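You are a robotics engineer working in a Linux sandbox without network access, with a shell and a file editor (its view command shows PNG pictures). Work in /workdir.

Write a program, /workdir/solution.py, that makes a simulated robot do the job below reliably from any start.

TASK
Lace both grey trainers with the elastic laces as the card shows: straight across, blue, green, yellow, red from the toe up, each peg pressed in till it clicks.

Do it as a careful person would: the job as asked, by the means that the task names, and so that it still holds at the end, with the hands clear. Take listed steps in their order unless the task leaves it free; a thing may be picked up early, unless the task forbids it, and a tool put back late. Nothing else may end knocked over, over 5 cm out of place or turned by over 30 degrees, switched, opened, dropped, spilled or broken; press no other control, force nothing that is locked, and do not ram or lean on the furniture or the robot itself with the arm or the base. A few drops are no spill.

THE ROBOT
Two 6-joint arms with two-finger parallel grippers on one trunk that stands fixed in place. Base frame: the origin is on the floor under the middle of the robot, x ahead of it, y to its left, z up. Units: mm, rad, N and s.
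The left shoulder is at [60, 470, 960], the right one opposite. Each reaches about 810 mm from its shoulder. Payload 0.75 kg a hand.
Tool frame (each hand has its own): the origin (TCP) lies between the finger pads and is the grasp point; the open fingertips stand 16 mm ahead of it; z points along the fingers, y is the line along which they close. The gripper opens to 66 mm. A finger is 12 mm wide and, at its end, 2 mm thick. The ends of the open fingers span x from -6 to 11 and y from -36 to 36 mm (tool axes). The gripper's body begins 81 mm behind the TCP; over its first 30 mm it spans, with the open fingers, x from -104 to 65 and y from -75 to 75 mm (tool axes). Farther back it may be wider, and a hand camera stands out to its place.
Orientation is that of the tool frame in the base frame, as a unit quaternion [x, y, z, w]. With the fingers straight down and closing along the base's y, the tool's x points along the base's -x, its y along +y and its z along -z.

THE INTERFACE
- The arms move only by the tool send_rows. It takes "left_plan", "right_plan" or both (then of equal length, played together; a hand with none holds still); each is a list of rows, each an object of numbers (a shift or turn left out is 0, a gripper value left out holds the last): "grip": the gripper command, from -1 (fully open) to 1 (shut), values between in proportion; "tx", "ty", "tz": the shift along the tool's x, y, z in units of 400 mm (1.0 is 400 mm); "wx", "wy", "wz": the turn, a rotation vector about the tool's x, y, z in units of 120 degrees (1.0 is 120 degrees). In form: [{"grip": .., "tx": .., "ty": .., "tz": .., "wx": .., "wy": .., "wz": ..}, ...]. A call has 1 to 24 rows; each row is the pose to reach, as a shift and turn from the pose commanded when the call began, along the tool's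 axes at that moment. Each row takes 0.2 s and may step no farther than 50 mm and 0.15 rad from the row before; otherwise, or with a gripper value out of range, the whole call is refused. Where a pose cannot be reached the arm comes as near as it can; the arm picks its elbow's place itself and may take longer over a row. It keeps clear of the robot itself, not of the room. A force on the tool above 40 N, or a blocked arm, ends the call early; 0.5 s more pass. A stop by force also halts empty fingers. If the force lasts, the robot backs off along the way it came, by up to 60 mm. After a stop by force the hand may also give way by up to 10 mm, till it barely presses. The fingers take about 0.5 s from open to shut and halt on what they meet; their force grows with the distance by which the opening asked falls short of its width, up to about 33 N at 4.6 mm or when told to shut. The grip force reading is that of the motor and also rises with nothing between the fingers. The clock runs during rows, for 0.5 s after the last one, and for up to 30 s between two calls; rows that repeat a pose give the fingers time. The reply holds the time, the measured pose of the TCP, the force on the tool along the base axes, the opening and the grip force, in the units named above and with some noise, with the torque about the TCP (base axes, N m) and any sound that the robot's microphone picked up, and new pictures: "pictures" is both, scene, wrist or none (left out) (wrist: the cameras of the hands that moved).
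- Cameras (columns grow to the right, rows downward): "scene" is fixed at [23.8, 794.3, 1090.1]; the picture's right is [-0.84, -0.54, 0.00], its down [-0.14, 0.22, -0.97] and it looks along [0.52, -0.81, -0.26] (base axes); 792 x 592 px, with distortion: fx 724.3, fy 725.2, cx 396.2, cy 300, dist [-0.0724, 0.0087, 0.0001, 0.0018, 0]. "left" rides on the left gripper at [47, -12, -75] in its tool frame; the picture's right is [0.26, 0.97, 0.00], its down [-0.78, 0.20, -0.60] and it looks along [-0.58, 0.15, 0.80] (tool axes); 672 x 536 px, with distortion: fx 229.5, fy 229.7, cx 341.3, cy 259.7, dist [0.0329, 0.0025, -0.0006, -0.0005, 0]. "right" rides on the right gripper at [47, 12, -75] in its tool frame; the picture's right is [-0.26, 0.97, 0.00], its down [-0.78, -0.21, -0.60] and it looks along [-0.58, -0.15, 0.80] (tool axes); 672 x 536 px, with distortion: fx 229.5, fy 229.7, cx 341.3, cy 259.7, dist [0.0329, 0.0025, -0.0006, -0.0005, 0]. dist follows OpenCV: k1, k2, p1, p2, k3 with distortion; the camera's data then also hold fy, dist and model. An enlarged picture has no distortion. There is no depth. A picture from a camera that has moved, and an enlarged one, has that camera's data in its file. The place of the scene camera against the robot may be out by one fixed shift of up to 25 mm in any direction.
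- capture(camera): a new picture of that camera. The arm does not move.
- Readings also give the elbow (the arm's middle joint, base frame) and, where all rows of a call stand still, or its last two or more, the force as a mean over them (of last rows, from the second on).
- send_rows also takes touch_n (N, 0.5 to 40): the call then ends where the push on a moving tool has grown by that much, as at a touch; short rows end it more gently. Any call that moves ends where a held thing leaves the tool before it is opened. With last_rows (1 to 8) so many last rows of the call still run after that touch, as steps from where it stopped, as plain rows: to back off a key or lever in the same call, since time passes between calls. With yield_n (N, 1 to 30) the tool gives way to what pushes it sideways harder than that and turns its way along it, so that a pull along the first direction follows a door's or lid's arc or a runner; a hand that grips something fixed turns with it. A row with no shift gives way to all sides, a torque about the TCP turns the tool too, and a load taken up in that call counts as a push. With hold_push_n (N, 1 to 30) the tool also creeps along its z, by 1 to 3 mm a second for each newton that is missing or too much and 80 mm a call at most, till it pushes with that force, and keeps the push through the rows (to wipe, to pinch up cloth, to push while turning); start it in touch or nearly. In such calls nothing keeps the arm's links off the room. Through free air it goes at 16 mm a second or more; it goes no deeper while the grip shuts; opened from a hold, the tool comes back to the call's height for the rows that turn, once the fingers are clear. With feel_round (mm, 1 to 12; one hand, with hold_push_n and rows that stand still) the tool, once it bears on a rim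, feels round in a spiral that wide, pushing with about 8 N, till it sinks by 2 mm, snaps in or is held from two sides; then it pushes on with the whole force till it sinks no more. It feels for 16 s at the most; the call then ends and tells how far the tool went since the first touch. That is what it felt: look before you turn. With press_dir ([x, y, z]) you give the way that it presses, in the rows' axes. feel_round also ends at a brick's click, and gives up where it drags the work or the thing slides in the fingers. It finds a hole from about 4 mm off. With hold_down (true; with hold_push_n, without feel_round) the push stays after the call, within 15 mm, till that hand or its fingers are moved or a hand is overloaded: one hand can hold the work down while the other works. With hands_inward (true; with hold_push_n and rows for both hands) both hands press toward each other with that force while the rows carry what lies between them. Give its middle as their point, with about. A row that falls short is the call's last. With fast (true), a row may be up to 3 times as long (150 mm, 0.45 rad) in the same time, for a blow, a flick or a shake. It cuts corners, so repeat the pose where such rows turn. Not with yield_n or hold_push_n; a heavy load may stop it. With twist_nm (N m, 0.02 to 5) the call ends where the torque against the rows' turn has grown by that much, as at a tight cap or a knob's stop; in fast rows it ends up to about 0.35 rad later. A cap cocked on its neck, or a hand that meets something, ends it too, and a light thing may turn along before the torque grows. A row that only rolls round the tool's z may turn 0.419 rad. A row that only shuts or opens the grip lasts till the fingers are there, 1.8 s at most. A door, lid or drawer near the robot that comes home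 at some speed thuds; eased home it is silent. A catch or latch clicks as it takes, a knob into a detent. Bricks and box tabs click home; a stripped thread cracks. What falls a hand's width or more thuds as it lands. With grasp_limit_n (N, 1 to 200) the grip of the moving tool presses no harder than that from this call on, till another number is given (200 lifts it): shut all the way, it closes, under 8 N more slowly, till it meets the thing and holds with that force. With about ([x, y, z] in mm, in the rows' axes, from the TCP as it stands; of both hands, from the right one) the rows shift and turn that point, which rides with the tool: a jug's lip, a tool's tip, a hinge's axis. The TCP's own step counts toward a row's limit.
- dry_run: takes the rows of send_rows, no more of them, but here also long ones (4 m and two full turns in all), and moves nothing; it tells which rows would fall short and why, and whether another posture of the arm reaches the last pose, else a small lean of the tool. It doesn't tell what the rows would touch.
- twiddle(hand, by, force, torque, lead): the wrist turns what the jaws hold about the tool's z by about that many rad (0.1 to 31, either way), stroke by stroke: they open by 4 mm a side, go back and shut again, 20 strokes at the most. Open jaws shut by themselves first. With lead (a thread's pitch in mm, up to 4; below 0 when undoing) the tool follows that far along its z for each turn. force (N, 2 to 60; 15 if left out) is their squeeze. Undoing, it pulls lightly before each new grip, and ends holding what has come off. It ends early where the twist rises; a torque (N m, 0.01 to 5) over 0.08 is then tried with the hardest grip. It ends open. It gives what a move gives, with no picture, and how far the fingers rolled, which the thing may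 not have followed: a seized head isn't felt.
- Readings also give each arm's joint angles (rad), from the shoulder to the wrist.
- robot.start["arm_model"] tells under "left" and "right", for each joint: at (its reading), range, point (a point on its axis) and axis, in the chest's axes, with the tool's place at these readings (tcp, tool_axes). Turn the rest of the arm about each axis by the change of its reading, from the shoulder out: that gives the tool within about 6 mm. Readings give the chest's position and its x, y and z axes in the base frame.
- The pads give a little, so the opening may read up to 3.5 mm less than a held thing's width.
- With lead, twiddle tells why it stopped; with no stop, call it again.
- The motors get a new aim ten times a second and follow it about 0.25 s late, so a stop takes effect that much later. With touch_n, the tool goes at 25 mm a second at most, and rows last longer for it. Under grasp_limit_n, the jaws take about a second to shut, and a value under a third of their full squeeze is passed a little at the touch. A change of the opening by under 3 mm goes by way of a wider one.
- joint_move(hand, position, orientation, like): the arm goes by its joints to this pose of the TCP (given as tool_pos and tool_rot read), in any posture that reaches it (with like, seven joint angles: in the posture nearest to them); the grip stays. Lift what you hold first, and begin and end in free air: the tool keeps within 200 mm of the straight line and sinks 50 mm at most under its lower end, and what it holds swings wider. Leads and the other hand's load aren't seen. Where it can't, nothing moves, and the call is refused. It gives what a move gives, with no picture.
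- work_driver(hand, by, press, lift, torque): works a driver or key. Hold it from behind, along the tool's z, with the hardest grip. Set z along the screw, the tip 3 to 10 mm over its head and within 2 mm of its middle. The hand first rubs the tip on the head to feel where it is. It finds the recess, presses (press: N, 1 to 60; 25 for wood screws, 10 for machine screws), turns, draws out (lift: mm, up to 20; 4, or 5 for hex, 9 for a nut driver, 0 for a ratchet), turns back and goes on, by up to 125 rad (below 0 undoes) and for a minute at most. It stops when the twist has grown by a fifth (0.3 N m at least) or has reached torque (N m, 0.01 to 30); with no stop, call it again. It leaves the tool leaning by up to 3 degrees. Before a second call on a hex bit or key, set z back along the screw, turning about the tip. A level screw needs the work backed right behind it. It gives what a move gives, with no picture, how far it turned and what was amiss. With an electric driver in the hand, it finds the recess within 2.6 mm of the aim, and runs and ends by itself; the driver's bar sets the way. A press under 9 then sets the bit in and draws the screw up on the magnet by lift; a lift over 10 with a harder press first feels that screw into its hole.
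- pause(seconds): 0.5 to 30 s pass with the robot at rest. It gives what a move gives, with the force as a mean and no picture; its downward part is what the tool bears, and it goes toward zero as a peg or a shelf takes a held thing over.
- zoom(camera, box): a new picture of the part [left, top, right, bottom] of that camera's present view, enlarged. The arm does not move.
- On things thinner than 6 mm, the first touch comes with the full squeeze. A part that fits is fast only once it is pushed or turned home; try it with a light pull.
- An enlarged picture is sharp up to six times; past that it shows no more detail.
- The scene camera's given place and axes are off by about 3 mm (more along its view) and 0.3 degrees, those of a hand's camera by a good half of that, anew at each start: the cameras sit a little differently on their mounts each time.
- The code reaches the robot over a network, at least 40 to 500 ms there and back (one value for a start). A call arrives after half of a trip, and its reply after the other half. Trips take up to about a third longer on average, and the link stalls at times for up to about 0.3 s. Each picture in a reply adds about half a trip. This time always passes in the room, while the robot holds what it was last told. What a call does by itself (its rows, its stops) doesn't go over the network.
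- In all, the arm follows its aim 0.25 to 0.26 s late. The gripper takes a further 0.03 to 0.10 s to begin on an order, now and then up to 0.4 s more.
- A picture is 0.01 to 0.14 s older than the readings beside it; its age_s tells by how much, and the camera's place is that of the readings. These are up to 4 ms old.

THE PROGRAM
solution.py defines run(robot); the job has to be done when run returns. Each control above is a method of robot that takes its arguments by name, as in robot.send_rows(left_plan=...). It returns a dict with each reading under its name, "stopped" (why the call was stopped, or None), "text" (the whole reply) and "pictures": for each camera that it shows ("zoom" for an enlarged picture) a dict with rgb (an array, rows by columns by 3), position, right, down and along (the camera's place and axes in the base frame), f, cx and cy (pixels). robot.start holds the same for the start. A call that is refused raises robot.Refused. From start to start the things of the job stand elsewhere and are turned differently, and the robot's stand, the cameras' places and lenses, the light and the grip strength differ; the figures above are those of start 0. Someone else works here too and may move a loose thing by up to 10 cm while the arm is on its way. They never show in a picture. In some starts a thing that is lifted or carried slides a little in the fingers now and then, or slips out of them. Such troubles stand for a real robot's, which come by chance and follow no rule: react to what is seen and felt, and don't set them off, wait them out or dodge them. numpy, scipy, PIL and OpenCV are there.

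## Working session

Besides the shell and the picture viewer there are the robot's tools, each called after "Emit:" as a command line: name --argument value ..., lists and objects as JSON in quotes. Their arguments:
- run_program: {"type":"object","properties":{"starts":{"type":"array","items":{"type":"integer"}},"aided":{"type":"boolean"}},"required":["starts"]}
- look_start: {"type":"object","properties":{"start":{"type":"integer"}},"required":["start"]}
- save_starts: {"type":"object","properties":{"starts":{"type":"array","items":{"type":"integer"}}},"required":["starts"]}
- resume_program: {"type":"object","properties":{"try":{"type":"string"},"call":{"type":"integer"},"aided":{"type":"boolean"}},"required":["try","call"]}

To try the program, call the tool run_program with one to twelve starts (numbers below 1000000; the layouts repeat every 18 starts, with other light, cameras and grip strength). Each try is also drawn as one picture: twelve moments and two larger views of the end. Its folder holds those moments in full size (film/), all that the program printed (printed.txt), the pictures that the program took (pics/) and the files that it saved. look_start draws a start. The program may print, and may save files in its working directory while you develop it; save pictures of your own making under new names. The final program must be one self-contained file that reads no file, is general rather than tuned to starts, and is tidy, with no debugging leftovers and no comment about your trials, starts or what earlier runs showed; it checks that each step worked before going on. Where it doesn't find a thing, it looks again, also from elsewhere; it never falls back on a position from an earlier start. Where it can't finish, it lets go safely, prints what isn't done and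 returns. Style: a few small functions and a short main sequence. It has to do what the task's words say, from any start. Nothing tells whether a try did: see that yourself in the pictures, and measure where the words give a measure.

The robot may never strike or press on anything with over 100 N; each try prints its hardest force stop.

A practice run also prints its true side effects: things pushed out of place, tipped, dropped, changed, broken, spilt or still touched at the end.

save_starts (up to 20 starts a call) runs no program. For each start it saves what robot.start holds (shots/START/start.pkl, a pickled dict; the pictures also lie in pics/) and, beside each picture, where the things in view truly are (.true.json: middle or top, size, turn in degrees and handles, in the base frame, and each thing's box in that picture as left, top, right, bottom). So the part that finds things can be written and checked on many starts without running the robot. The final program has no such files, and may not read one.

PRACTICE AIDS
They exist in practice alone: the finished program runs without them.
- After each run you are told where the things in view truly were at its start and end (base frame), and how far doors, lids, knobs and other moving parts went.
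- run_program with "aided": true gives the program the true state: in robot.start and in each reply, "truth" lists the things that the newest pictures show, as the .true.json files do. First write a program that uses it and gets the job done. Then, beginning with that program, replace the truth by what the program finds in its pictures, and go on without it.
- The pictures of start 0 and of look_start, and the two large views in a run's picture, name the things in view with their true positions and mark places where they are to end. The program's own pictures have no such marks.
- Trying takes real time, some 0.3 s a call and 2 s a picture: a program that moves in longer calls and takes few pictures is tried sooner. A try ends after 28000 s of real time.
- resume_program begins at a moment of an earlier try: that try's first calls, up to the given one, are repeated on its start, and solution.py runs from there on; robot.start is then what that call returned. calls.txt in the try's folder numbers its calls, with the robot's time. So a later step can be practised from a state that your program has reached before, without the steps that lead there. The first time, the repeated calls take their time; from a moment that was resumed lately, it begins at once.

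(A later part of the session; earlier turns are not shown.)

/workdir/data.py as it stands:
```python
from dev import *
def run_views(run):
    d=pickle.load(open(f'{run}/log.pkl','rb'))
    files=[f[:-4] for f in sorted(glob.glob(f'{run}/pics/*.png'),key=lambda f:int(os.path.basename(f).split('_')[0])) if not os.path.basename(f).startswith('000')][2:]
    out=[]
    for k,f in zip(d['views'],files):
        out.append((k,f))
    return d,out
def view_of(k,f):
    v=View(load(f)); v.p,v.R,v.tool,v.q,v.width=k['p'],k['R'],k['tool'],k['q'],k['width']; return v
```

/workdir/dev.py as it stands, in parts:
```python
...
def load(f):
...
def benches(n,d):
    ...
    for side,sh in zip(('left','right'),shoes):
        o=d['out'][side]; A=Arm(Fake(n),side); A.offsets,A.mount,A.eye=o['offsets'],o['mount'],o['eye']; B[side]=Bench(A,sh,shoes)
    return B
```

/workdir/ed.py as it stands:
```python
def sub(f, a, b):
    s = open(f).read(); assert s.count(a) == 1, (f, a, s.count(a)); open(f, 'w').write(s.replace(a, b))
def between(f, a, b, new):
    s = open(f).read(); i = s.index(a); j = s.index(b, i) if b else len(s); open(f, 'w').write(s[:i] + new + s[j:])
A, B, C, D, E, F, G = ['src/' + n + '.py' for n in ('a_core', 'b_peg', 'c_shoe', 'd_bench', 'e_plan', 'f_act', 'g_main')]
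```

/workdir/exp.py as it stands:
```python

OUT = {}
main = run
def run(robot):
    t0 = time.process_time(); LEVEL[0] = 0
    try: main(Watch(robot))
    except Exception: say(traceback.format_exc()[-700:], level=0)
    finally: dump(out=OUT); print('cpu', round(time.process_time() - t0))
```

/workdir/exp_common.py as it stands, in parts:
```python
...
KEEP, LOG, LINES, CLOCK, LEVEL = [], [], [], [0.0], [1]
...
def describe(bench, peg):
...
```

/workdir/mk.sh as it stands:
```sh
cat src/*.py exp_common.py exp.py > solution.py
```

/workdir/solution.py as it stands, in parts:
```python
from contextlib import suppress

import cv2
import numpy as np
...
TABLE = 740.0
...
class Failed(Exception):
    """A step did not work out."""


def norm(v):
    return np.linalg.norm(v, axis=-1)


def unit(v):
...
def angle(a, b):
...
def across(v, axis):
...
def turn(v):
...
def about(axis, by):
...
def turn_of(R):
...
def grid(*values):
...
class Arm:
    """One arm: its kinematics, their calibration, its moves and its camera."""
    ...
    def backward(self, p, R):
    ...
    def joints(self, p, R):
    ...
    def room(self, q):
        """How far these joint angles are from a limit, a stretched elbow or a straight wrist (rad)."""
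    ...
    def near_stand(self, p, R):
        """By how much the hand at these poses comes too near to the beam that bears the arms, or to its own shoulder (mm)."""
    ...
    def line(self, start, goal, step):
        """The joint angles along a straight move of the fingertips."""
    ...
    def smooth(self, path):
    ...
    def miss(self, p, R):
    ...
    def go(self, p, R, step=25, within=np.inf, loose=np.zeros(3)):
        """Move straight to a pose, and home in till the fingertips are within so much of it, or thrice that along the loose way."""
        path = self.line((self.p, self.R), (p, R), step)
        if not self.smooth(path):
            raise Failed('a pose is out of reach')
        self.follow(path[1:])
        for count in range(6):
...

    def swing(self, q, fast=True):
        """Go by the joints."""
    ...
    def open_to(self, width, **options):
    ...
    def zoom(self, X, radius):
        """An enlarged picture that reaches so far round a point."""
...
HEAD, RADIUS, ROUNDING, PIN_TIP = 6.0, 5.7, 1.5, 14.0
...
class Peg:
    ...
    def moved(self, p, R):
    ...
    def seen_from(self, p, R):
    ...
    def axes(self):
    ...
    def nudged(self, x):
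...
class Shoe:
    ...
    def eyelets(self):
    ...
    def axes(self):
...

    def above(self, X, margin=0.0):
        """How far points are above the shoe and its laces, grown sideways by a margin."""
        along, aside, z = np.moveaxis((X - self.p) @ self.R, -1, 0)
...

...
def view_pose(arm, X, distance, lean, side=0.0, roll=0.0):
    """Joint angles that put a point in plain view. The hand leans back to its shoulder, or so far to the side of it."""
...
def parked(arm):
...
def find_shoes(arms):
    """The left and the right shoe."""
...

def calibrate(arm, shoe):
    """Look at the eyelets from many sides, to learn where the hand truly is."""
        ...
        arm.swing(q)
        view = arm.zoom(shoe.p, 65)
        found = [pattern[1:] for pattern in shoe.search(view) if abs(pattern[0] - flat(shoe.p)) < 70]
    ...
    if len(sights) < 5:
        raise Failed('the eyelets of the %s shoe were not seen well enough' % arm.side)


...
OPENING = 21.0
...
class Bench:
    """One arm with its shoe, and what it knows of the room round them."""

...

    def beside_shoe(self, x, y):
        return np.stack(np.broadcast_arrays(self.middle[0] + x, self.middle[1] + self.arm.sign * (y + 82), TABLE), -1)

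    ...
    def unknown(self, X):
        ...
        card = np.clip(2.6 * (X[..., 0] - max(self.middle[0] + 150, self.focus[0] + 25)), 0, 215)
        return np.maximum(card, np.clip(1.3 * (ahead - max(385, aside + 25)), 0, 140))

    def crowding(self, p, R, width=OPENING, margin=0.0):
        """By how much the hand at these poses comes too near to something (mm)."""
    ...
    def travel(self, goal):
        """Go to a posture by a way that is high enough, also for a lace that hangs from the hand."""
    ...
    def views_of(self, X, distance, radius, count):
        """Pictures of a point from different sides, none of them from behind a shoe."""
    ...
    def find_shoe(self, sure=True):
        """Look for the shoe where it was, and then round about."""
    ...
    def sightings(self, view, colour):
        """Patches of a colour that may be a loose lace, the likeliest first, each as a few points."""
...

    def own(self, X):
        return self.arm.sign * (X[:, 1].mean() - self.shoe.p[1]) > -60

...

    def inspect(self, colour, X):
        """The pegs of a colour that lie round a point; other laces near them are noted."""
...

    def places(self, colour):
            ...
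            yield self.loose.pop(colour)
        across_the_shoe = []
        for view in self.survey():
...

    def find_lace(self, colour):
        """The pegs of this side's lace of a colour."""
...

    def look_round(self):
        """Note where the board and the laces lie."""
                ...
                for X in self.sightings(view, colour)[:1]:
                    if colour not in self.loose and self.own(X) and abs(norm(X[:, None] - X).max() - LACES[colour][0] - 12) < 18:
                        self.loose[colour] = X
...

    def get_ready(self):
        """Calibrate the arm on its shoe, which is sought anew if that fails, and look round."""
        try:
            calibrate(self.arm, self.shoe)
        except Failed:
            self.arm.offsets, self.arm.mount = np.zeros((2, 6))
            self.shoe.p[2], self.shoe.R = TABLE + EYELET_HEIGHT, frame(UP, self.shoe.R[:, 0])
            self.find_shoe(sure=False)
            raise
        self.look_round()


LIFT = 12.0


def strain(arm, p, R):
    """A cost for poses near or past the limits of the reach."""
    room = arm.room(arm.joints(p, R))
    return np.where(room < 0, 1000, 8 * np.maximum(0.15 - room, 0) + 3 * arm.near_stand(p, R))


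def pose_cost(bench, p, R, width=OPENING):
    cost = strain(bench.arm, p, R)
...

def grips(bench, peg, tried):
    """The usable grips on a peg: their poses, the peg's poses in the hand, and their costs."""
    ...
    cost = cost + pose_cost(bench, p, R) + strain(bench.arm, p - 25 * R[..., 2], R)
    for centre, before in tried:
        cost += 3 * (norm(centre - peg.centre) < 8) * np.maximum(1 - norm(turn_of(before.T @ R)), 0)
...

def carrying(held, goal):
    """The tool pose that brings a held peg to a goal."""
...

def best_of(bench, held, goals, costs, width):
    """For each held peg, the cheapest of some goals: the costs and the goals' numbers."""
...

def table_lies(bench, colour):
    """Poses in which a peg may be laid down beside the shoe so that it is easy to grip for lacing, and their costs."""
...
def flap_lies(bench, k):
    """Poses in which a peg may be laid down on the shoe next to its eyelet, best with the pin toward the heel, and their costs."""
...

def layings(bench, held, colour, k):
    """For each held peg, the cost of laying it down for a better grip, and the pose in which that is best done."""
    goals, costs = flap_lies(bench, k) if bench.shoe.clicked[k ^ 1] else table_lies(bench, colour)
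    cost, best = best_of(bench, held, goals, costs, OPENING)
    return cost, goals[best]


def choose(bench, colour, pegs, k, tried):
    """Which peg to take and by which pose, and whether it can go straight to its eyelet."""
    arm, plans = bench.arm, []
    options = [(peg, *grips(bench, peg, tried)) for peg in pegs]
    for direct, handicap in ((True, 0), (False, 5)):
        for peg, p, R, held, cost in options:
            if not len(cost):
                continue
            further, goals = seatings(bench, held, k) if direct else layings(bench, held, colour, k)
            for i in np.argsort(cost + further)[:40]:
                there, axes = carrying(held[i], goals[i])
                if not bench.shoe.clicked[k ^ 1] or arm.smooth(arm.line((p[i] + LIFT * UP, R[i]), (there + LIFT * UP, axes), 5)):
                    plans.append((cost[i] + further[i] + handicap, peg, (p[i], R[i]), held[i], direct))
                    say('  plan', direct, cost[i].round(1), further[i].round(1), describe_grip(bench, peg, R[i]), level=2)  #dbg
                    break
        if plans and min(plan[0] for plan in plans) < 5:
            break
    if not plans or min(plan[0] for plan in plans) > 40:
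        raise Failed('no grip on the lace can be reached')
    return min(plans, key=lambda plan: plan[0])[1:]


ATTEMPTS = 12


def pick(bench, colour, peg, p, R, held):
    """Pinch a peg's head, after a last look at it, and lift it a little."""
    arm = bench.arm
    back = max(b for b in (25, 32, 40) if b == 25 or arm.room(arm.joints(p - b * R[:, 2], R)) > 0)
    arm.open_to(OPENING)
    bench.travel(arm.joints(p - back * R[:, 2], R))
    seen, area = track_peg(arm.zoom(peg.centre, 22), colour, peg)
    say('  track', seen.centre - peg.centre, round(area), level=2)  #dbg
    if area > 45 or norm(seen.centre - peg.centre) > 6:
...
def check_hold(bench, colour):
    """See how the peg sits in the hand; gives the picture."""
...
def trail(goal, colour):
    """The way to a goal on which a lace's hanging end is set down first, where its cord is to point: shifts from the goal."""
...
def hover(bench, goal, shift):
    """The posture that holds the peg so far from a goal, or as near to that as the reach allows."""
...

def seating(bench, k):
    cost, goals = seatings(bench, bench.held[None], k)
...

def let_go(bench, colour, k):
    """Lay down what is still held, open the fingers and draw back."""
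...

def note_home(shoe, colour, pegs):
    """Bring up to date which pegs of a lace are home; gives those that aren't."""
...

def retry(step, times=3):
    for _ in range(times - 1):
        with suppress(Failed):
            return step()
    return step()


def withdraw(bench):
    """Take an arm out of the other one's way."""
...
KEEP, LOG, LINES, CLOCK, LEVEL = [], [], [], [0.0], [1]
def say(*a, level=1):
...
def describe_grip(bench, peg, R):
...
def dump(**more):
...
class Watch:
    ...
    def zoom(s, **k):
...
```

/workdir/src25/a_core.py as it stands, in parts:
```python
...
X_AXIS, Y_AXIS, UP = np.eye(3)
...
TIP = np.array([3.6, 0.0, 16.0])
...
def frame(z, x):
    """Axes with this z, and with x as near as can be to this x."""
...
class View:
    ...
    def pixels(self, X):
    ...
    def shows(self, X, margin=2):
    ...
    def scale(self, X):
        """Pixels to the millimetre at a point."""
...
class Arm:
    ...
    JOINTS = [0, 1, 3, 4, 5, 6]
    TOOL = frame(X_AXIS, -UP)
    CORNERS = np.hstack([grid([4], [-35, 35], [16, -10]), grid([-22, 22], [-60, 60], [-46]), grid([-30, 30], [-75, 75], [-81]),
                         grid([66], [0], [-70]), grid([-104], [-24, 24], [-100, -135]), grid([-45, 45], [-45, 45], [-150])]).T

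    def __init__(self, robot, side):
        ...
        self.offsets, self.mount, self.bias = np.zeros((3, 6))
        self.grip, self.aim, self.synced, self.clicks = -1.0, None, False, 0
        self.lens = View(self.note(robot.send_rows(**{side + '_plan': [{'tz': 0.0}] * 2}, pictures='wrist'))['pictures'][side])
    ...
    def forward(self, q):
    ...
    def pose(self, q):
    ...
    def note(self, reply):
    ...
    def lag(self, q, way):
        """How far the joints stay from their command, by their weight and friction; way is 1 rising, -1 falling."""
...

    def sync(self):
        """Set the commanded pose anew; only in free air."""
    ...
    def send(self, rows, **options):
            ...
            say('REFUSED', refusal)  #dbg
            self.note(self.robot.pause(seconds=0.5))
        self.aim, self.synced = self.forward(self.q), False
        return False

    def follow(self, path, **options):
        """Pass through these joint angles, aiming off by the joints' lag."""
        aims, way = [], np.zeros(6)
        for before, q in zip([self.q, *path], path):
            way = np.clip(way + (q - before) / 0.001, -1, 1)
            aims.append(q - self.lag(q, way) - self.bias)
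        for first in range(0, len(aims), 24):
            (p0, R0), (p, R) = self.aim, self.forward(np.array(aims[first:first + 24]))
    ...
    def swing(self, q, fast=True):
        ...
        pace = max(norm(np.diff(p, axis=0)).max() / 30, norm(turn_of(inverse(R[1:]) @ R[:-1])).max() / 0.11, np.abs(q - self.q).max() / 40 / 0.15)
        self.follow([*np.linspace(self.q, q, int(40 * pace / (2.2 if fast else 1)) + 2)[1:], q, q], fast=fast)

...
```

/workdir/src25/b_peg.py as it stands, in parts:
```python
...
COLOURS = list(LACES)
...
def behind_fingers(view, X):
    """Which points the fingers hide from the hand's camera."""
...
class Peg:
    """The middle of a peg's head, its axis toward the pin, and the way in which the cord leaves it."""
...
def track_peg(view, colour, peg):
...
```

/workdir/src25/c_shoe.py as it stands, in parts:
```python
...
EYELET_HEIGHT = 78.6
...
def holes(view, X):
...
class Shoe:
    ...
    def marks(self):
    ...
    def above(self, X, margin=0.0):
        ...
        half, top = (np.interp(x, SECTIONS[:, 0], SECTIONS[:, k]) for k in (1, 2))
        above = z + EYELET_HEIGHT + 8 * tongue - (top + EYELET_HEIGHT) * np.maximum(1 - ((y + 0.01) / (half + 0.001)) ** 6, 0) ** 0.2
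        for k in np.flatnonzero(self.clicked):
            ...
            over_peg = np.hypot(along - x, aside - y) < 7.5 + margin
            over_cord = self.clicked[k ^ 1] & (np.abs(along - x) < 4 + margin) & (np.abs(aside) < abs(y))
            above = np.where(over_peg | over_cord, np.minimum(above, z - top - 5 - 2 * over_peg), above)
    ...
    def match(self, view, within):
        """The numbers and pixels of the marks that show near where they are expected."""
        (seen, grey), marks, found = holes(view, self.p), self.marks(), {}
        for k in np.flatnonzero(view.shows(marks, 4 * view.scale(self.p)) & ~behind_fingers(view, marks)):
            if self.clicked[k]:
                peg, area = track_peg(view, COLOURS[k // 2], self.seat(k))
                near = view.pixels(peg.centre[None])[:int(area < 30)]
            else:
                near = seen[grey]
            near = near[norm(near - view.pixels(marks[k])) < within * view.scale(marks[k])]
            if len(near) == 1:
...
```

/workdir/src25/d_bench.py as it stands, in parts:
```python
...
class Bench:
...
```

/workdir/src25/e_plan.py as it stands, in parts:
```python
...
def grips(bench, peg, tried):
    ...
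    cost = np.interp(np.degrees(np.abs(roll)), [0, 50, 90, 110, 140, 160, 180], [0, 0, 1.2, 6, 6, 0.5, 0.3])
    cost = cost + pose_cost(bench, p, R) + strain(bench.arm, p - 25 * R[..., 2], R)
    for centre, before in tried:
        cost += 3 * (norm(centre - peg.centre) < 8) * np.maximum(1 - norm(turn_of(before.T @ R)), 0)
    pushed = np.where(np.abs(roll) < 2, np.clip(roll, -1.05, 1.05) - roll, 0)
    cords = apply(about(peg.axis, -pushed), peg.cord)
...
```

```bash
cd /workdir && cat > /tmp/e1.py <<'E'
from ed import *
sub(A, """    TOOL = frame(X_AXIS, -UP)
""", """    TOOL = frame(X_AXIS, -UP)
    STIFFNESS = 1000 * np.array([110, 280, 250, 55, 150, 12.0])
""")
sub(A, """    def sync(self):""", """    def give(self, q, push):
        \"\"\"How far the joints give way when the fingertips push with this force.\"\"\"
        p, R = self.pose(q + np.vstack([np.zeros(6), 1e-4 * np.eye(6)]))
        tips = p + R @ TIP
        return (tips[1:] - tips[0]) / 1e-4 @ push / self.STIFFNESS

    def sync(self):""")
sub(A, """    def follow(self, path, **options):
        \"\"\"Pass through these joint angles, aiming off by the joints' lag.\"\"\"
        aims, way = [], np.zeros(6)
        for before, q in zip([self.q, *path], path):
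            way = np.clip(way + (q - before) / 0.001, -1, 1)
            aims.append(q - self.lag(q, way) - self.bias)
""", """    def follow(self, path, push=np.zeros(3), **options):
        \"\"\"Pass through these joint angles, aiming off by the joints' lag and by what they give under a push (N).\"\"\"
        aims, way = [], np.zeros(6)
        for before, q in zip([self.q, *path], path):
            way = np.clip(way + (q - before) / 0.001, -1, 1)
            aims.append(q - self.lag(q, way) - self.bias + self.give(q, push))
""")
sub(A, """        self.follow([*np.linspace(self.q, q, int(40 * pace / (2.2 if fast else 1)) + 2)[1:], q, q], fast=fast)""",
"""        path = np.linspace(self.q, q, int(40 * pace / (2.2 if fast else 1)) + 2)
        self.follow([0.8 * path[0] + 0.2 * path[1], *path[1:], q, q], fast=fast)""")
sub(A, """        self.grip, self.aim, self.synced, self.clicks = -1.0, None, False, 0""", """        self.grip, self.aim, self.synced, self.clicks = -1.0, None, False, 0""")
sub(A, """            self.note(self.robot.pause(seconds=0.5))
        self.aim, self.synced = self.forward(self.q), False
        return False
""", """            self.wait()
        self.aim, self.synced = self.forward(self.q), False
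        return False

    def wait(self):
        self.note(self.robot.pause(seconds=0.5))
""")
# shoe
sub(C, """        above = z + EYELET_HEIGHT + 8 * tongue""", """        above = z + EYELET_HEIGHT + 12 * tongue""")
sub(C, """            over_cord = self.clicked[k ^ 1] & (np.abs(along - x)""", """            over_cord = self.clicked[k ^ 1] & (margin > 2) & (np.abs(along - x)""")
sub(C, """        (seen, grey), marks, found = holes(view, self.p), self.marks(), {}
        for k in np.flatnonzero(view.shows(marks, 4 * view.scale(self.p)) & ~behind_fingers(view, marks)):
            if self.clicked[k]:
                peg, area = track_peg(view, COLOURS[k // 2], self.seat(k))
                near = view.pixels(peg.centre[None])[:int(area < 30)]
            else:
                near = seen[grey]
""", """        marks, found = self.marks(), {}
        for k in np.flatnonzero(view.shows(marks, 4 * view.scale(self.p)) & ~(self.clicked & behind_fingers(view, marks))):
            if self.clicked[k]:
                peg, area = track_peg(view, COLOURS[k // 2], self.seat(k))
                near = view.pixels(peg.centre[None])[:int(area < 30)]
            else:
                near = holes(view, self.p)[0]
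""")
sub(E, "pushed = np.where(np.abs(roll) < 2,", "pushed = np.where(np.abs(roll) < 2.5,")
sub(E, """    cost = cost + pose_cost(bench, p, R) + strain(bench.arm, p - 25 * R[..., 2], R)
""", """    cost = cost + pose_cost(bench, p, R)
    cost[cost < 12] += pose_cost(bench, (p - 28 * R[..., 2])[cost < 12], R[cost < 12])
""")
E
python3 /tmp/e1.py && cat t43.py | head -40; ls t4[4-8].py; cat t44.py | head -40
```

```text
import glob,re,sys,numpy as np
rows=[]
for f in sorted(glob.glob(f'runs/{sys.argv[1]}_start*/log.txt')):
    L=open(f).read().split('\n'); n=f.split('start')[1].split('/')[0]
    for j,l in enumerate(L):
        w=l.split()
        if len(w)>3 and w[2]=='seat': seat=w[3:]
        if len(w)>3 and w[2]=='press' and w[-1]=='True' and int(seat[0])%2:
            side=next((x.split()[3][0] for x in L[j:] if ' LACE ' in x),'?')
            nxt=[x for x in L[j+1:j+16]]
            see=next((x for x in nxt if ' see ' in x and x.count('(')>=2),'')
            plan=next((x for x in nxt if ' plan ' in x or 'FAILED' in x),'')
            take=next((x for x in nxt if ' take ' in x or 'FAILED' in x),'')
            P=re.findall(r"\((.*?)\)",see); P=sorted(P,key=lambda p:float(p.split()[1]))
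            rows.append((seat[0],side,n,see.split()[1] if see else '',' '.join(seat[1:]),P[0].split('|')[2] if P else '',P[-1] if P else '',' '.join(plan.split()[3:6]),' '.join(take.split()[4:]).replace('roll ','').replace('slant ','').replace('flip ','').replace('lean ','')))
for r in sorted(rows): print(*r,sep='  ')
t44.py
t45.py
t46.py
t47.py
t48.py
from data import *
for n,side,q in ((1,'left',[.7,.7,1.6,-.7,1.3,-.8]),(1,'left',[.7,.9,1.3,-.6,1.6,-.7]),(5,'left',[.7,.2,2.,.2,.8,-.5]),(5,'right',[-.3,.1,2.,.2,1.,.3]),(15,'right',[.6,.7,2.5,2.9,1.4,.3]),(1,'right',[1.2,.3,2.3,-1.2,.8,-2.7])):
    d=pickle.load(open(f'runs/025_start{n}/log.pkl','rb')); B=benches(n,d)[side]; p,R=B.arm.pose(np.array(q)); print(n,side,p,R[:,2],B.shoe.p)
```

```bash
cd /workdir && cat data.py && cat > t49.py <<'E'
from data import *
LEVEL[0]=2
for n,side,i,k in ((5,'right',215,6),(9,'left',147,6),(12,'right',187,4),(12,'right',232,6)):
    d=pickle.load(open(f'runs/025_start{n}/log.pkl','rb')); Bs=benches(n,d); B=Bs[side]
    _,vs=run_views(f'runs/025_start{n}')
    pegs=[Peg(*g) for g in d['views'][i-1]['pegs']]
    views=[view_of(*vs[j]) for j in (i-2,i-1)]
    B.shoe.clicked[:k]=True; B.shoe.clicked[k^1]=True
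    if n==12 and k==6: B.shoe.clicked[2:5]=False
    if n==12 and k==4: B.shoe.clicked[2:4]=False
    Bs['left' if side=='right' else 'right'].shoe.clicked[:k]=True
    pat=B.shoe.search(views[0])
    if pat: B.shoe.fit([(views[0],*pat[0][1:])],300,1,rough=True)
    B.shoe.follow(views)
    print(n,side,[describe(B,p) for p in pegs])
    free=note_home(B.shoe,COLOURS[k//2],pegs)
    for b in (B, Bench(Bs['left' if side=='right' else 'right'].arm,B.shoe,B.shoes)):
        b.focus=B.shoe.p
        try: print(b.arm.side, choose(b,COLOURS[k//2],free,k,[])[-1])
        except Failed as e: print(b.arm.side,e)
E
python3 t49.py; python3 show2.py 025 4 400 55 5:215 9:147 12:187,232
```

```text
from dev import *
def run_views(run):
    d=pickle.load(open(f'{run}/log.pkl','rb'))
    files=[f[:-4] for f in sorted(glob.glob(f'{run}/pics/*.png'),key=lambda f:int(os.path.basename(f).split('_')[0])) if not os.path.basename(f).startswith('000')][2:]
    out=[]
    for k,f in zip(d['views'],files):
        out.append((k,f))
    return d,out
def view_of(k,f):
    v=View(load(f)); v.p,v.R,v.tool,v.q,v.width=k['p'],k['R'],k['tool'],k['q'],k['width']; return v
0 #0   shoe [[0, 1, 2, 3, 4, 5, 6, 7]] [11.37 13.  ] 3.0 [1.04 0.54 0.69 0.89 0.71 1.9  0.39 0.53]
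0 #0   shoe [[0, 1, 2, 3, 4, 6], [3, 4]] [-0.19 -0.04] 0.3 [0.43 0.11 0.25 0.25 0.22 0.15 0.23 0.39]
5 right ['(-36 -33 11|-0.2 0.6 -0.8|0.9 0.4 0.1)', '(18 -8 -10|-0.8 0.6 -0.2|-0.5 -0.6 0.6)']
0 #0   seated 7 True [-0.35 -0.33  0.47] 4.0
right no grip on the lace can be reached
left no grip on the lace can be reached
0 #0   shoe [[0, 1, 2, 3, 4, 5, 6, 7]] [ 1.92 -2.9 ] -2.0 [2.77 0.84 0.87 0.21 0.66 0.71 0.32 1.18]
0 #0   shoe [[1, 2, 3, 4, 5, 6], [2, 3, 4, 5, 6, 7]] [-0.19 -0.11] -0.1 [0.16 0.3  0.33 0.39 0.07 0.13 0.32 0.33 0.76 0.58 0.29 0.77]
9 left ['(-36 -33 11|-0.2 0.4 -0.9|0.6 0.8 0.2)', '(3 17 9|-0.9 0.4 0.0|-0.3 -0.8 0.6)']
0 #0   seated 7 True [0.16 0.06 0.69] 9.0
0 #0   plan True 3.3 3.4 roll -150 slant 85 flip 0 lean 27
0 #0   plan False 0.5 1.4 roll -160 slant 105 flip 0 lean 38
left True
0 #0   plan True 0.5 4.2 roll -160 slant 75 flip 1 lean 40
right True
0 #0   shoe [[0, 1, 2, 4, 5, 6, 7]] [-12.25  -2.73] -7.0 [0.49 0.56 0.22 0.06 0.96 0.06 0.16]
0 #0   shoe [[1, 2, 3, 4, 6, 7], [0, 2, 3, 4]] [-0.05  0.23] 0.2 [0.2  0.12 0.14 0.18 0.18 0.13 0.93 0.44 0.44 0.39]
12 right ['(-10 -30 9|-0.3 0.3 -0.9|0.8 0.6 -0.1)', '(33 15 2|-0.8 0.5 -0.4|-0.7 -0.5 0.6)']
0 #0   seated 5 True [ 0.24 -0.29 -0.28] 5.0
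0 #0   plan True 11.8 1000.0 roll 150 slant 105 flip 1 lean 45
0 #0   plan False 11.7 3.7 roll 150 slant 105 flip 0 lean 45
right False
0 #0   plan True 0.4 3.0 roll -180 slant 55 flip 1 lean 42
left True
0 #0   shoe [[0, 1, 2, 4, 5, 6, 7]] [-13.36   0.14] -5.9 [1.82 0.42 0.26 0.14 0.91 0.34 0.96]
0 #0   shoe [[1, 2, 3, 4, 6], [0, 1, 2, 4, 6, 7]] [-0.31 -0.08] 0.3 [0.15 0.26 0.25 0.2  0.19 0.19 0.35 0.22 0.32 0.33 1.07]
12 right ['(-36 -33 13|-0.3 0.6 -0.8|0.9 0.4 -0.0)', '(14 4 -6|-0.7 0.6 -0.3|-0.6 -0.5 0.6)']
0 #0   seated 7 True [ 0.37 -0.35 -0.69] 10.0
0 #0   plan False 9.4 3.7 roll 150 slant 105 flip 0 lean 40
right False
0 #0   plan True 5.9 2.5 roll 150 slant 75 flip 0 lean 19
0 #0   plan False 3.8 1.1 roll 160 slant 95 flip 1 lean 38
left True
```

View /workdir/v/a.png

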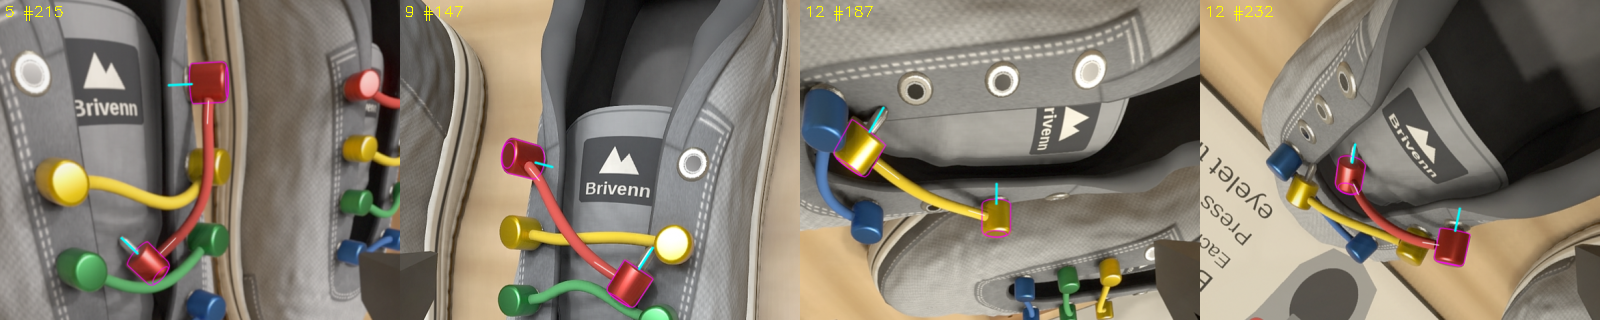

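```bash
cd /workdir && cat > /tmp/e2.py <<'E'
from ed import *
sub(A, "from contextlib import suppress\n", "from contextlib import suppress\nfrom copy import copy\n")
sub(A, """        if not self.smooth(path):
            raise""", """        if not self.smooth(path):
            say('  OOR', self.room(path[1:]).min().round(2), np.abs(np.diff(path, axis=0)).max().round(2), path[0], path[-1])  #dbg
            raise""")
sub(C, """    def above(self, X, margin=0.0):
        \"\"\"How far points are above the shoe and""", """    def holds(self, peg, k):
        \"\"\"Whether a peg has its pin in an eyelet, clicked or not.\"\"\"
        seat = self.seat(k)
        tip = (peg.centre + PIN_TIP * peg.axis * np.sign(peg.axis @ seat.axis) - seat.centre) @ seat.axes()
        return tip[2] > HEAD + 1.5 and norm(tip[:2]) < 3.5 + 0.2 * (tip[2] - HEAD) and norm(peg.centre - seat.centre) < 8

    def above(self, X, margin=0.0):
        \"\"\"How far points are above the shoe and""")
between(C, "def calibrate(arm, shoe):", "        view = arm.zoom(shoe.p, 65)", '''def calibrate(bench):
    """Look at the eyelets from many sides, to learn where the hand truly is."""
    arm, shoe, sights = bench.arm, bench.shoe, []
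    arm.open_to(66)
    for lean, side, roll, distance in ((.35, 0, 0, 120), (.4, -.6, 0, 90), (.45, -.3, -1.5, 100), (.6, -.5, np.pi, 100), (.4, -.9, np.pi, 60),
                                       (.5, .8, 0, 110), (.45, .3, 1.5, 70), (.75, .6, np.pi, 70), (.5, 1.0, np.pi, 110), (.7, -.5, np.pi, 45)):
        q = view_pose(arm, shoe.p, distance, lean, side, roll)
        if q is None or bench.crowding(*arm.pose(q), 66, 5) + arm.near_stand(*arm.pose(q)) > 0:
            continue
        bench.travel(q)
''')
sub(C, """        raise Failed('the eyelets of the %s shoe were not seen well enough' % arm.side)""", """        raise Failed('the eyelets were not seen well enough')""")
between(D, "    \"\"\"One arm with its shoe,", "    def beside_shoe", '''    """An arm at work on a shoe, and what it knows of the room round them."""

    def __init__(self, arm, shoe, other):
        self.arm, self.shoe, self.other, self.middle = arm, shoe, other, (shoe.p + other.p) / 2
        self.shoes, self.board, self.loose, self.clutter = (shoe, other), None, {}, np.zeros((0, 3))
        self.calibration, self.focus, self.held, self.taken_at, self.tried = None, shoe.p, None, None, []

''')
sub(D, "aside + 25)), 0, 140))", "aside + 25)), 0, 170))")
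between(D, "    def own(self, X):", "    def inspect(", '''    def doubt(self, X):
        """0 where this side's laces mostly lie, 1 far out among other things, 2 across the shoe."""
        y = X[:, 1].mean()
        return 2 if self.arm.sign * (y - self.shoe.p[1]) < -60 else int(abs(y - self.middle[1]) > 385)

    def overlook(self, X, radius):
        \"\"\"A picture from high above a point, or none where it can't be reached.\"\"\"
        self.focus = self.shoe.p
        self.arm.open_to(66)
        with suppress(Failed):
            yield self.views_of(X, 230, radius, 1)[0]

    def survey(self):
        """Look over the table, part by part; yields the pictures."""
        for x, y in ((-10, 160), (-20, 300), (-130, 170), (120, 170), (-30, 75), (130, 320), (-120, 320), (0, 0), (-40, -85), (150, -40), (-170, -40),
                     (-80, 450), (80, 450), (-80, 570), (80, 570)):
            yield from self.overlook(self.beside_shoe(x, y), 170)

''')
between(D, "        across_the_shoe = []", "    def find_lace(", '''        doubtful = []
        for view in self.survey():
            for X in self.sightings(view, colour)[:3]:
                if not self.doubt(X):
                    yield X
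                elif all(norm(X.mean(0) - other.mean(0)) > 25 for other in doubtful):
                    doubtful.append(X)
        for X in sorted(doubtful, key=self.doubt):
            for view in self.overlook(X.mean(0), 110):
                yield from [again for again in self.sightings(view, colour) if norm(again.mean(0) - X.mean(0)) < 30][:1]

''')
sub(D, "if colour not in self.loose and self.own(X) and", "if colour not in self.loose and not self.doubt(X) and")
between(D, "    def get_ready(self):", None, '''    def get_ready(self):
        """Calibrate the arm on the shoe, which is sought anew if that fails."""
        try:
            calibrate(self)
        except Failed:
            self.arm.offsets, self.arm.mount = np.zeros((2, 6))
            self.shoe.p, self.shoe.R = np.r_[self.shoe.p[:2], TABLE + EYELET_HEIGHT], frame(UP, self.shoe.R[:, 0])
            self.find_shoe(sure=False)
            raise
        self.calibration = self.arm.offsets, self.arm.mount

    def take_over(self):
        """Use the calibration that was made on this shoe."""
        self.arm.offsets, self.arm.mount = self.calibration
        self.arm.note(self.arm.reply)

    def withdraw(self):
        """Take the arm out of the other one's way."""
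        self.focus = self.shoe.p
        if np.abs(self.arm.q - parked(self.arm)).max() > 0.1:
            retry(lambda: self.travel(parked(self.arm)))
''')
sub(A, '''def norm(v):''', '''def retry(step, times=3):
    for _ in range(times - 1):
        with suppress(Failed):
            return step()
    return step()


def norm(v):''')
# planner
sub(E, "def grips(bench, peg, tried):", "def grips(bench, peg):")
sub(E, "in tried:", "in bench.tried:")
between(E, "def best_of(", "def table_lies(", '''def goal_costs(bench, held, goals, costs, width):
    """For each held peg, the whole cost of bringing it to each of some goals."""
    p, R = carrying(held[:, None], goals)
    costs = np.broadcast_to(costs, p.shape[:2]) + strain(bench.arm, p + 25 * UP, R)
    total = np.full(costs.shape, 1000.0)
    total[costs < 50] = costs[costs < 50] + pose_cost(bench, p[costs < 50], R[costs < 50], width)
    return total


def seatings(bench, held, k):
    """Poses in which a peg may be pressed into an eyelet, and their costs for each held peg. A free end is kept off the laces nearer the toe."""
    seat = bench.shoe.seat(k)
    spin, tilt = grid(np.radians(np.arange(-60, 61, 10)), [0, 1, 2, 3, 4])
    tilts = 0.1 * np.array([[0, 0, 0], [1, 0, 0], [-1, 0, 0], [0, 1, 0], [0, -1, 0]])[tilt] @ seat.axes().T
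    R = turn(tilts) @ about(seat.axis, spin)
    goals = Peg(seat.centre + HEAD * (seat.axis - R @ seat.axis), R @ seat.axis, R @ seat.cord)
    usual = 0.5 if bench.shoe.clicked[k ^ 1] else np.where((goals.cord - seat.cord) @ bench.shoe.R[:, 0] > 0, 0.3, 0.6)
    slant, viewed = np.degrees([angle(held.axis, UP), angle(held.axis, held.centre - bench.arm.eye[0])])
    awkward = (1.5 * (held.axis[:, 0] > 0.3) + np.interp(slant, [60, 75, 85, 95, 115, 125], [0, 0.6, 2, 6, 14, 100])
               + np.interp(viewed, [10, 20, 28, 72, 85, 100, 112], [4, 1, 0, 0, 2, 2, 0]))
    return goals, goal_costs(bench, held, goals, awkward[:, None] + (spin / usual) ** 2 + 2.5 * (tilt > 0), 15)


''')
between(E, "def layings(", None, '''def layings(bench, held, colour, k):
    """Poses in which a peg may be laid down for a better grip, and their costs for each held peg."""
    goals, costs = flap_lies(bench, k) if bench.shoe.clicked[k ^ 1] else table_lies(bench, colour)
    return goals, goal_costs(bench, held, goals, costs, OPENING)


def straight(arm, start, held, goal):
    """Whether the hand can carry a peg straight from a pose to just above a goal."""
    p, R = carrying(held, goal)
    return arm.smooth(arm.line(start, (p + LIFT * UP, R), 5))


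def best_goal(bench, goals, costs, limit, near=True):
    """The cheapest goal for the peg in the hand; near, it is one that the hand can go straight to, and with little turning."""
    arm = bench.arm
    turning = norm(turn_of(carrying(bench.held, goals)[1] @ arm.R.T))
    for i in np.argsort(costs[0] + 1.5 * near * turning):
        if costs[0, i] < limit and (not near or straight(arm, (arm.p, arm.R), bench.held, goals[i])):
            return goals[i]
    say('  no goal', costs.min().round(1), limit, arm.q)  #dbg
    raise Failed('the peg sits too badly in the hand')


def choose(bench, colour, pegs, k):
    """Which peg to take and by which pose, how it will sit in the hand, and whether it can go straight to its eyelet."""
    plans, options = [], [(peg, *grips(bench, peg)) for peg in pegs]
    for direct, handicap in ((True, 0), (False, 5)):
        for peg, p, R, held, cost in options:
            if not len(cost):
                continue
            goals, further = seatings(bench, held, k) if direct else layings(bench, held, colour, k)
            total = cost + further.min(1) + handicap
            for i in np.argsort(total)[:40]:
                if not bench.shoe.clicked[k ^ 1] or straight(bench.arm, (p[i] + LIFT * UP, R[i]), held[i], goals[further[i].argmin()]):
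                    plans.append((total[i], peg, (p[i], R[i]), held[i], direct))
                    say('  plan', direct, cost[i].round(1), further[i].min().round(1), describe_grip(bench, peg, R[i]), level=2)  #dbg
                    break
        if plans and min(plan[0] for plan in plans) < 5:
            break
    if not plans or min(plan[0] for plan in plans) > 40:
        raise Failed('no grip on the lace can be reached')
    return min(plans, key=lambda plan: plan[0])[1:]
''')
# actions
sub(F, "ATTEMPTS = 12", "ATTEMPTS = 14")
between(F, "def seating(bench, k):", "def let_go(", '''def seating(bench, k, near=True):
    """The pose in which to press the held peg in; the more grips have been tried, the worse a one will do."""
    return best_goal(bench, *seatings(bench, bench.held[None], k), 8 + 2 * len(bench.tried), near)


def trail_in(bench, colour, goal, way):
    """Carry a hanging lace to a goal along its trail, and note where it will lie."""
    bench.travel(hover(bench, goal, way[0] + 8 * UP))
    bench.loose[colour] = np.linspace(goal.centre, goal.centre + 60 * unit(way[0] * [1, 1, 0]), 8)
    for shift in way[1:]:
        bench.arm.swing(hover(bench, goal, shift), False)


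def to_camera(bench, goal):
    """The way across a held peg's axis toward the hand's camera, with the peg at a goal."""
    return across(carrying(bench.held, goal)[1] @ (bench.arm.eye[0] - bench.held.centre), goal.axis)


def press(arm, p, R, up):
    """Come down a line toward a pose and push along it, harder step by step; gives whether something clicked."""
    clicks, height, trim = arm.clicks, 11, np.zeros(3)
    arm.go(p + height * up, R, 3, 0.6, up)
    trace = [(arm.miss(p, R) @ frame(up, R[:, 2])).round(1).tolist(), arm.count]  #dbg
    for force, goal in ((0, 6), (0, 3.5), (2, 0), (5, 0), (8, 0), (11, 0), (14, 0), (17, 0)):
        goal = goal or height - 2
        arm.follow(arm.joints(p + trim + (goal + np.array([[1.5], [0]])) * up, R), -force * up)
        height = arm.miss(p, R) @ up
        drift = arm.miss(p, R) - height * up
        trace.append((arm.miss(p, R) @ frame(up, R[:, 2])).round(1).tolist())  #dbg
        LOG.append((len(KEEP), arm.side, force, arm.q, arm.backward(*arm.aim), arm.reply[arm.side + '_contact_force'], up, arm.reply.get('truth')))  #dbg
        if arm.clicks > clicks or norm(drift) > 4 or height < -4 or force >= 5 and height > 7:
            break
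        trim = -0.5 * drift
    felt = np.array(arm.reply[arm.side + '_contact_force']) @ frame(up, R[:, 2]) // 1  #dbg
    arm.follow([arm.q] * 2)
    say('  press', force, str(trace).replace(',', ''), felt, arm.clicks > clicks)  #dbg
    return arm.clicks > clicks


def press_in(bench, colour, k):
    """Bring the held peg home in an eyelet. A pin that has gone in without a click is left there, as it may lift the shoe."""
    arm, shoe = bench.arm, bench.shoe
    if not shoe.clicked[k ^ 1]:
        bench.find_shoe()
        check_hold(bench, colour)
        trail_in(bench, colour, seating(bench, k, False), trail(shoe.seat(k), colour) + 15 * UP)
    for aside in (0.3, 1.3, -1.0, 2.2):
        goal = seating(bench, k)
        p, R = carrying(bench.held, goal)
        arm.go(p + LIFT * UP - 7 * to_camera(bench, goal), R, 6, 2.0)
        shoe.follow([check_hold(bench, colour)])
        goal = seating(bench, k)
        say('  seat', k, np.degrees([np.arcsin((goal.cord - shoe.seat(k).cord) @ shoe.R[:, 0]), angle(goal.axis, shoe.seat(k).axis)]).round(), aside, level=2)  #dbg
        p, R = carrying(bench.held, goal)
        if press(arm, p + aside * to_camera(bench, goal), R, -goal.axis):
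            shoe.clicked[k], bench.held = True, None
            return
        check_hold(bench, colour)
        say('  stall', bench.held.moved(arm.p, arm.R).nudged(np.zeros(6)).seen_from(shoe.seat(k).centre, shoe.seat(k).axes()).centre, level=2)  #dbg
        if shoe.holds(bench.held.moved(arm.p, arm.R), k):
            bench.held = None
            raise Failed('the peg stands in the eyelet without a click')
        arm.go(p - LIFT * goal.axis, R, 4)
    raise Failed('the peg did not find the eyelet')


def tamp(bench, peg, k):
    """Push on a peg that stands in an eyelet, with the tips of the shut fingers."""
    arm, seat = bench.arm, bench.shoe.seat(k)
    slant, bearing, flip = grid(np.arange(0, 1.1, 0.12), np.arange(0, 6.2, 0.2), [0, 1])
    R = seat.axes() @ about(UP, bearing) @ about(X_AXIS, slant) @ about(UP, np.pi * flip)
    aside = peg.centre - seat.centre
    p = seat.centre + aside - (HEAD + aside @ seat.axis) * seat.axis - R @ TIP
    cost = pose_cost(bench, p, R, 0) + strain(arm, p - 30 * seat.axis, R) + 3 * slant + 0.3 * np.abs(arm.joints(p, R) - arm.q).max(1)
    if cost.min() > 20:
        raise Failed('the peg cannot be pushed')
    p, R = p[cost.argmin()], R[cost.argmin()]
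    say(' tamp', k, cost.min().round(1), np.degrees(slant[cost.argmin()]).round(), aside @ seat.axes())  #dbg
    arm.open_to(0)
    bench.travel(arm.joints(p - 30 * seat.axis, R))
    bench.shoe.clicked[k] = press(arm, p, R, -seat.axis)
    arm.go(p - 25 * seat.axis, R, 6)


def lay_down(bench, colour, k):
    """Put the held peg down where it can be gripped better, or else where it was taken from."""
    begun, goal = bench.shoe.clicked[k ^ 1], bench.held.moved(bench.taken_at[0] + 3 * UP, bench.taken_at[1])
    with suppress(Failed):
        goal = best_goal(bench, *layings(bench, bench.held[None], colour, k), 30, begun)
    say(' lay', describe(bench, goal))  #dbg
    p, R = carrying(bench.held, goal)
    if begun:
        bench.arm.go(p + LIFT * UP, R, 6)
    else:
        trail_in(bench, colour, goal, trail(goal, colour) + 8 * UP)
    bench.arm.go(p, R, 3)


''')
between(F, "def note_home(", None, '''def note_home(shoe, colour, pegs, tamped):
    """Bring up to date which pegs of a lace are home: they have clicked or have been tamped, and are seen there. Gives the others."""
    free = list(pegs)
    for k in 2 * COLOURS.index(colour) + np.arange(2):
        seat = shoe.seat(k)
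        peg = min(pegs, key=lambda peg: norm(peg.centre - seat.centre))
        off = norm(peg.centre - seat.centre)
        if off < 8: say('  seated', k, shoe.clicked[k], peg.seen_from(seat.centre, seat.axes()).centre, np.degrees(angle(peg.axis, seat.axis)).round(), level=2)  #dbg
        if off < (3.0 if shoe.clicked[k] else 2.0 * (k in tamped)):
            shoe.clicked[k] = True
            free.remove(peg)
        elif len(pegs) == 2:
            shoe.clicked[k] = False
    return free


def take(bench, colour, pegs, k):
    """Take a peg, and press it into an eyelet or else lay it down so that it can be next time."""
    peg, (p, R), held, direct = choose(bench, colour, pegs, k)
    say(' take', k, direct, describe_grip(bench, peg, R), bench.arm.side)  #dbg
    bench.tried.append((peg.centre, R))
    try:
        pick(bench, colour, peg, p, R, held)
        if direct:
            press_in(bench, colour, k)
            bench.tried = []
        else:
            check_hold(bench, colour)
    except Failed as trouble:  #dbg
        say(' FAILED', trouble); trouble.said = True; raise  #dbg
    finally:
        let_go(bench, colour, k)


def lace(team, colour):
    """Bring both pegs of a lace home; gives whether they are seen there. An arm alone begins at the inner eyelet; a helper takes that one last."""
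    pair, tamped, finishers = 2 * COLOURS.index(colour) + np.arange(2), [], team[::-1]
    clicked = team[0].shoe.clicked
    for bench in team:
        bench.tried = []
    for _ in range(ATTEMPTS):
        bench = finishers[0] if clicked[pair].sum() == 1 else team[0]
        for other in team:
            if other is not bench:
                other.withdraw()
        bench.take_over()
        try:
            free = note_home(bench.shoe, colour, bench.find_lace(colour), tamped)
            if clicked[pair].all():
                return True
            todo = [k for k in (pair if len(team) > 1 else pair[::-1]) if not clicked[k]]
            standing = [(peg, k) for peg in free for k in todo if bench.shoe.holds(peg, k) and tamped.count(k) < 2]
            if standing:
                tamped.append(standing[0][1])
                tamp(bench, *standing[0])
            elif bench is team[0] or len(todo) == 1:
                take(bench, colour, free, todo[0])
        except Failed as trouble:
            if not hasattr(trouble, 'said'): say(' FAILED', trouble)  #dbg
            if bench is finishers[0] and (len(bench.tried) % 3 == 0 or isinstance(trouble, NoGrip)) and clicked[pair].any():
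                finishers.reverse()
    return False
''')
sub(A, '''    """A step did not work out."""
''', '''    """A step did not work out."""


class NoGrip(Failed):
    """A peg lies where the hand can't take it."""
''')
sub(E, "raise Failed('no grip on the lace can be reached')", "raise NoGrip('no grip on the lace can be reached')")
open(G, 'w').write('''

def with_helper(own, other):
    """The benches for a shoe: that of its own arm, and one for the other arm if that is as near to the inner eyelets."""
    inner = own.shoe.eyelets()[1::2].mean(0)
    if norm(inner - other.arm.shoulder) > norm(inner - own.arm.shoulder) + 20:
        return [own]
    helper = Bench(other.arm, copy(own.shoe), other.shoe)
    with suppress(Failed):
        retry(helper.get_ready, 2)
        OUT['helper'] = dict(offsets=helper.arm.offsets, mount=helper.arm.mount, p=helper.shoe.p, R=helper.shoe.R, eye=helper.arm.eye)  #dbg
    helper.withdraw()
    return [own, helper] if helper.calibration else [own]


def prepare(robot):
    """Find the shoes, calibrate each arm on its shoe and look over its side of the table; gives the benches for each shoe."""
    arms = [Arm(robot, side) for side in ('left', 'right')]
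    for arm in arms:
        retry(lambda: arm.swing(parked(arm)))
    shoes = retry(lambda: find_shoes(arms))
    left, right = Bench(arms[0], *shoes), Bench(arms[1], *shoes[::-1])
    for bench in left, right:
        retry(bench.get_ready)
        OUT[bench.arm.side] = dict(offsets=bench.arm.offsets, mount=bench.arm.mount, p=bench.shoe.p, R=bench.shoe.R, eye=bench.arm.eye)  #dbg
        bench.look_round()
        bench.withdraw()
    return {'left': with_helper(left, right), 'right': with_helper(right, left)}


def run(robot):
    """Lace both shoes from the toe up, then go over all the laces once more."""
    done = {(side, colour): False for colour in COLOURS for side in ('left', 'right')}
    try:
        teams = prepare(robot)
        for side, colour in 2 * list(done):
            done[side, colour] = lace(teams[side], colour)
            say('LACE', side, colour, int(done[side, colour]))  #dbg
            for bench in teams[side]:
                bench.withdraw()
    except Failed as trouble:
        print('Stopped:', trouble)
    for side, colour in done:
        if not done[side, colour]:
            print('Not done: the %s lace of the %s shoe' % (colour, side))
''')
E
python3 /tmp/e2.py && python3 - <<'E'
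from ed import *
sub('dev.py', "B[side]=Bench(A,sh,shoes)", "B[side]=Bench(A,sh,shoes[side=='left'])")
open('exp.py','w').write('''
OUT = {}
main = run
class TimeUp(Exception): pass
_lace_find = Bench.find_lace
def _capped(self, colour):
    if CLOCK[0] > 2100: raise TimeUp()
    return _lace_find(self, colour)
Bench.find_lace = _capped
def run(robot):
    t0 = time.process_time(); LEVEL[0] = 0
    try: main(Watch(robot))
    except TimeUp: print('time cap')
    except Exception: say(traceback.format_exc()[-700:], level=0)
    finally: dump(out=OUT); print('cpu', round(time.process_time() - t0))
''')
E
sh mk.sh; python3 -m pyflakes solution.py 2>/dev/null | head; python3 -c "import ast;ast.parse(open('solution.py').read())"
```

```text
(no output)
```

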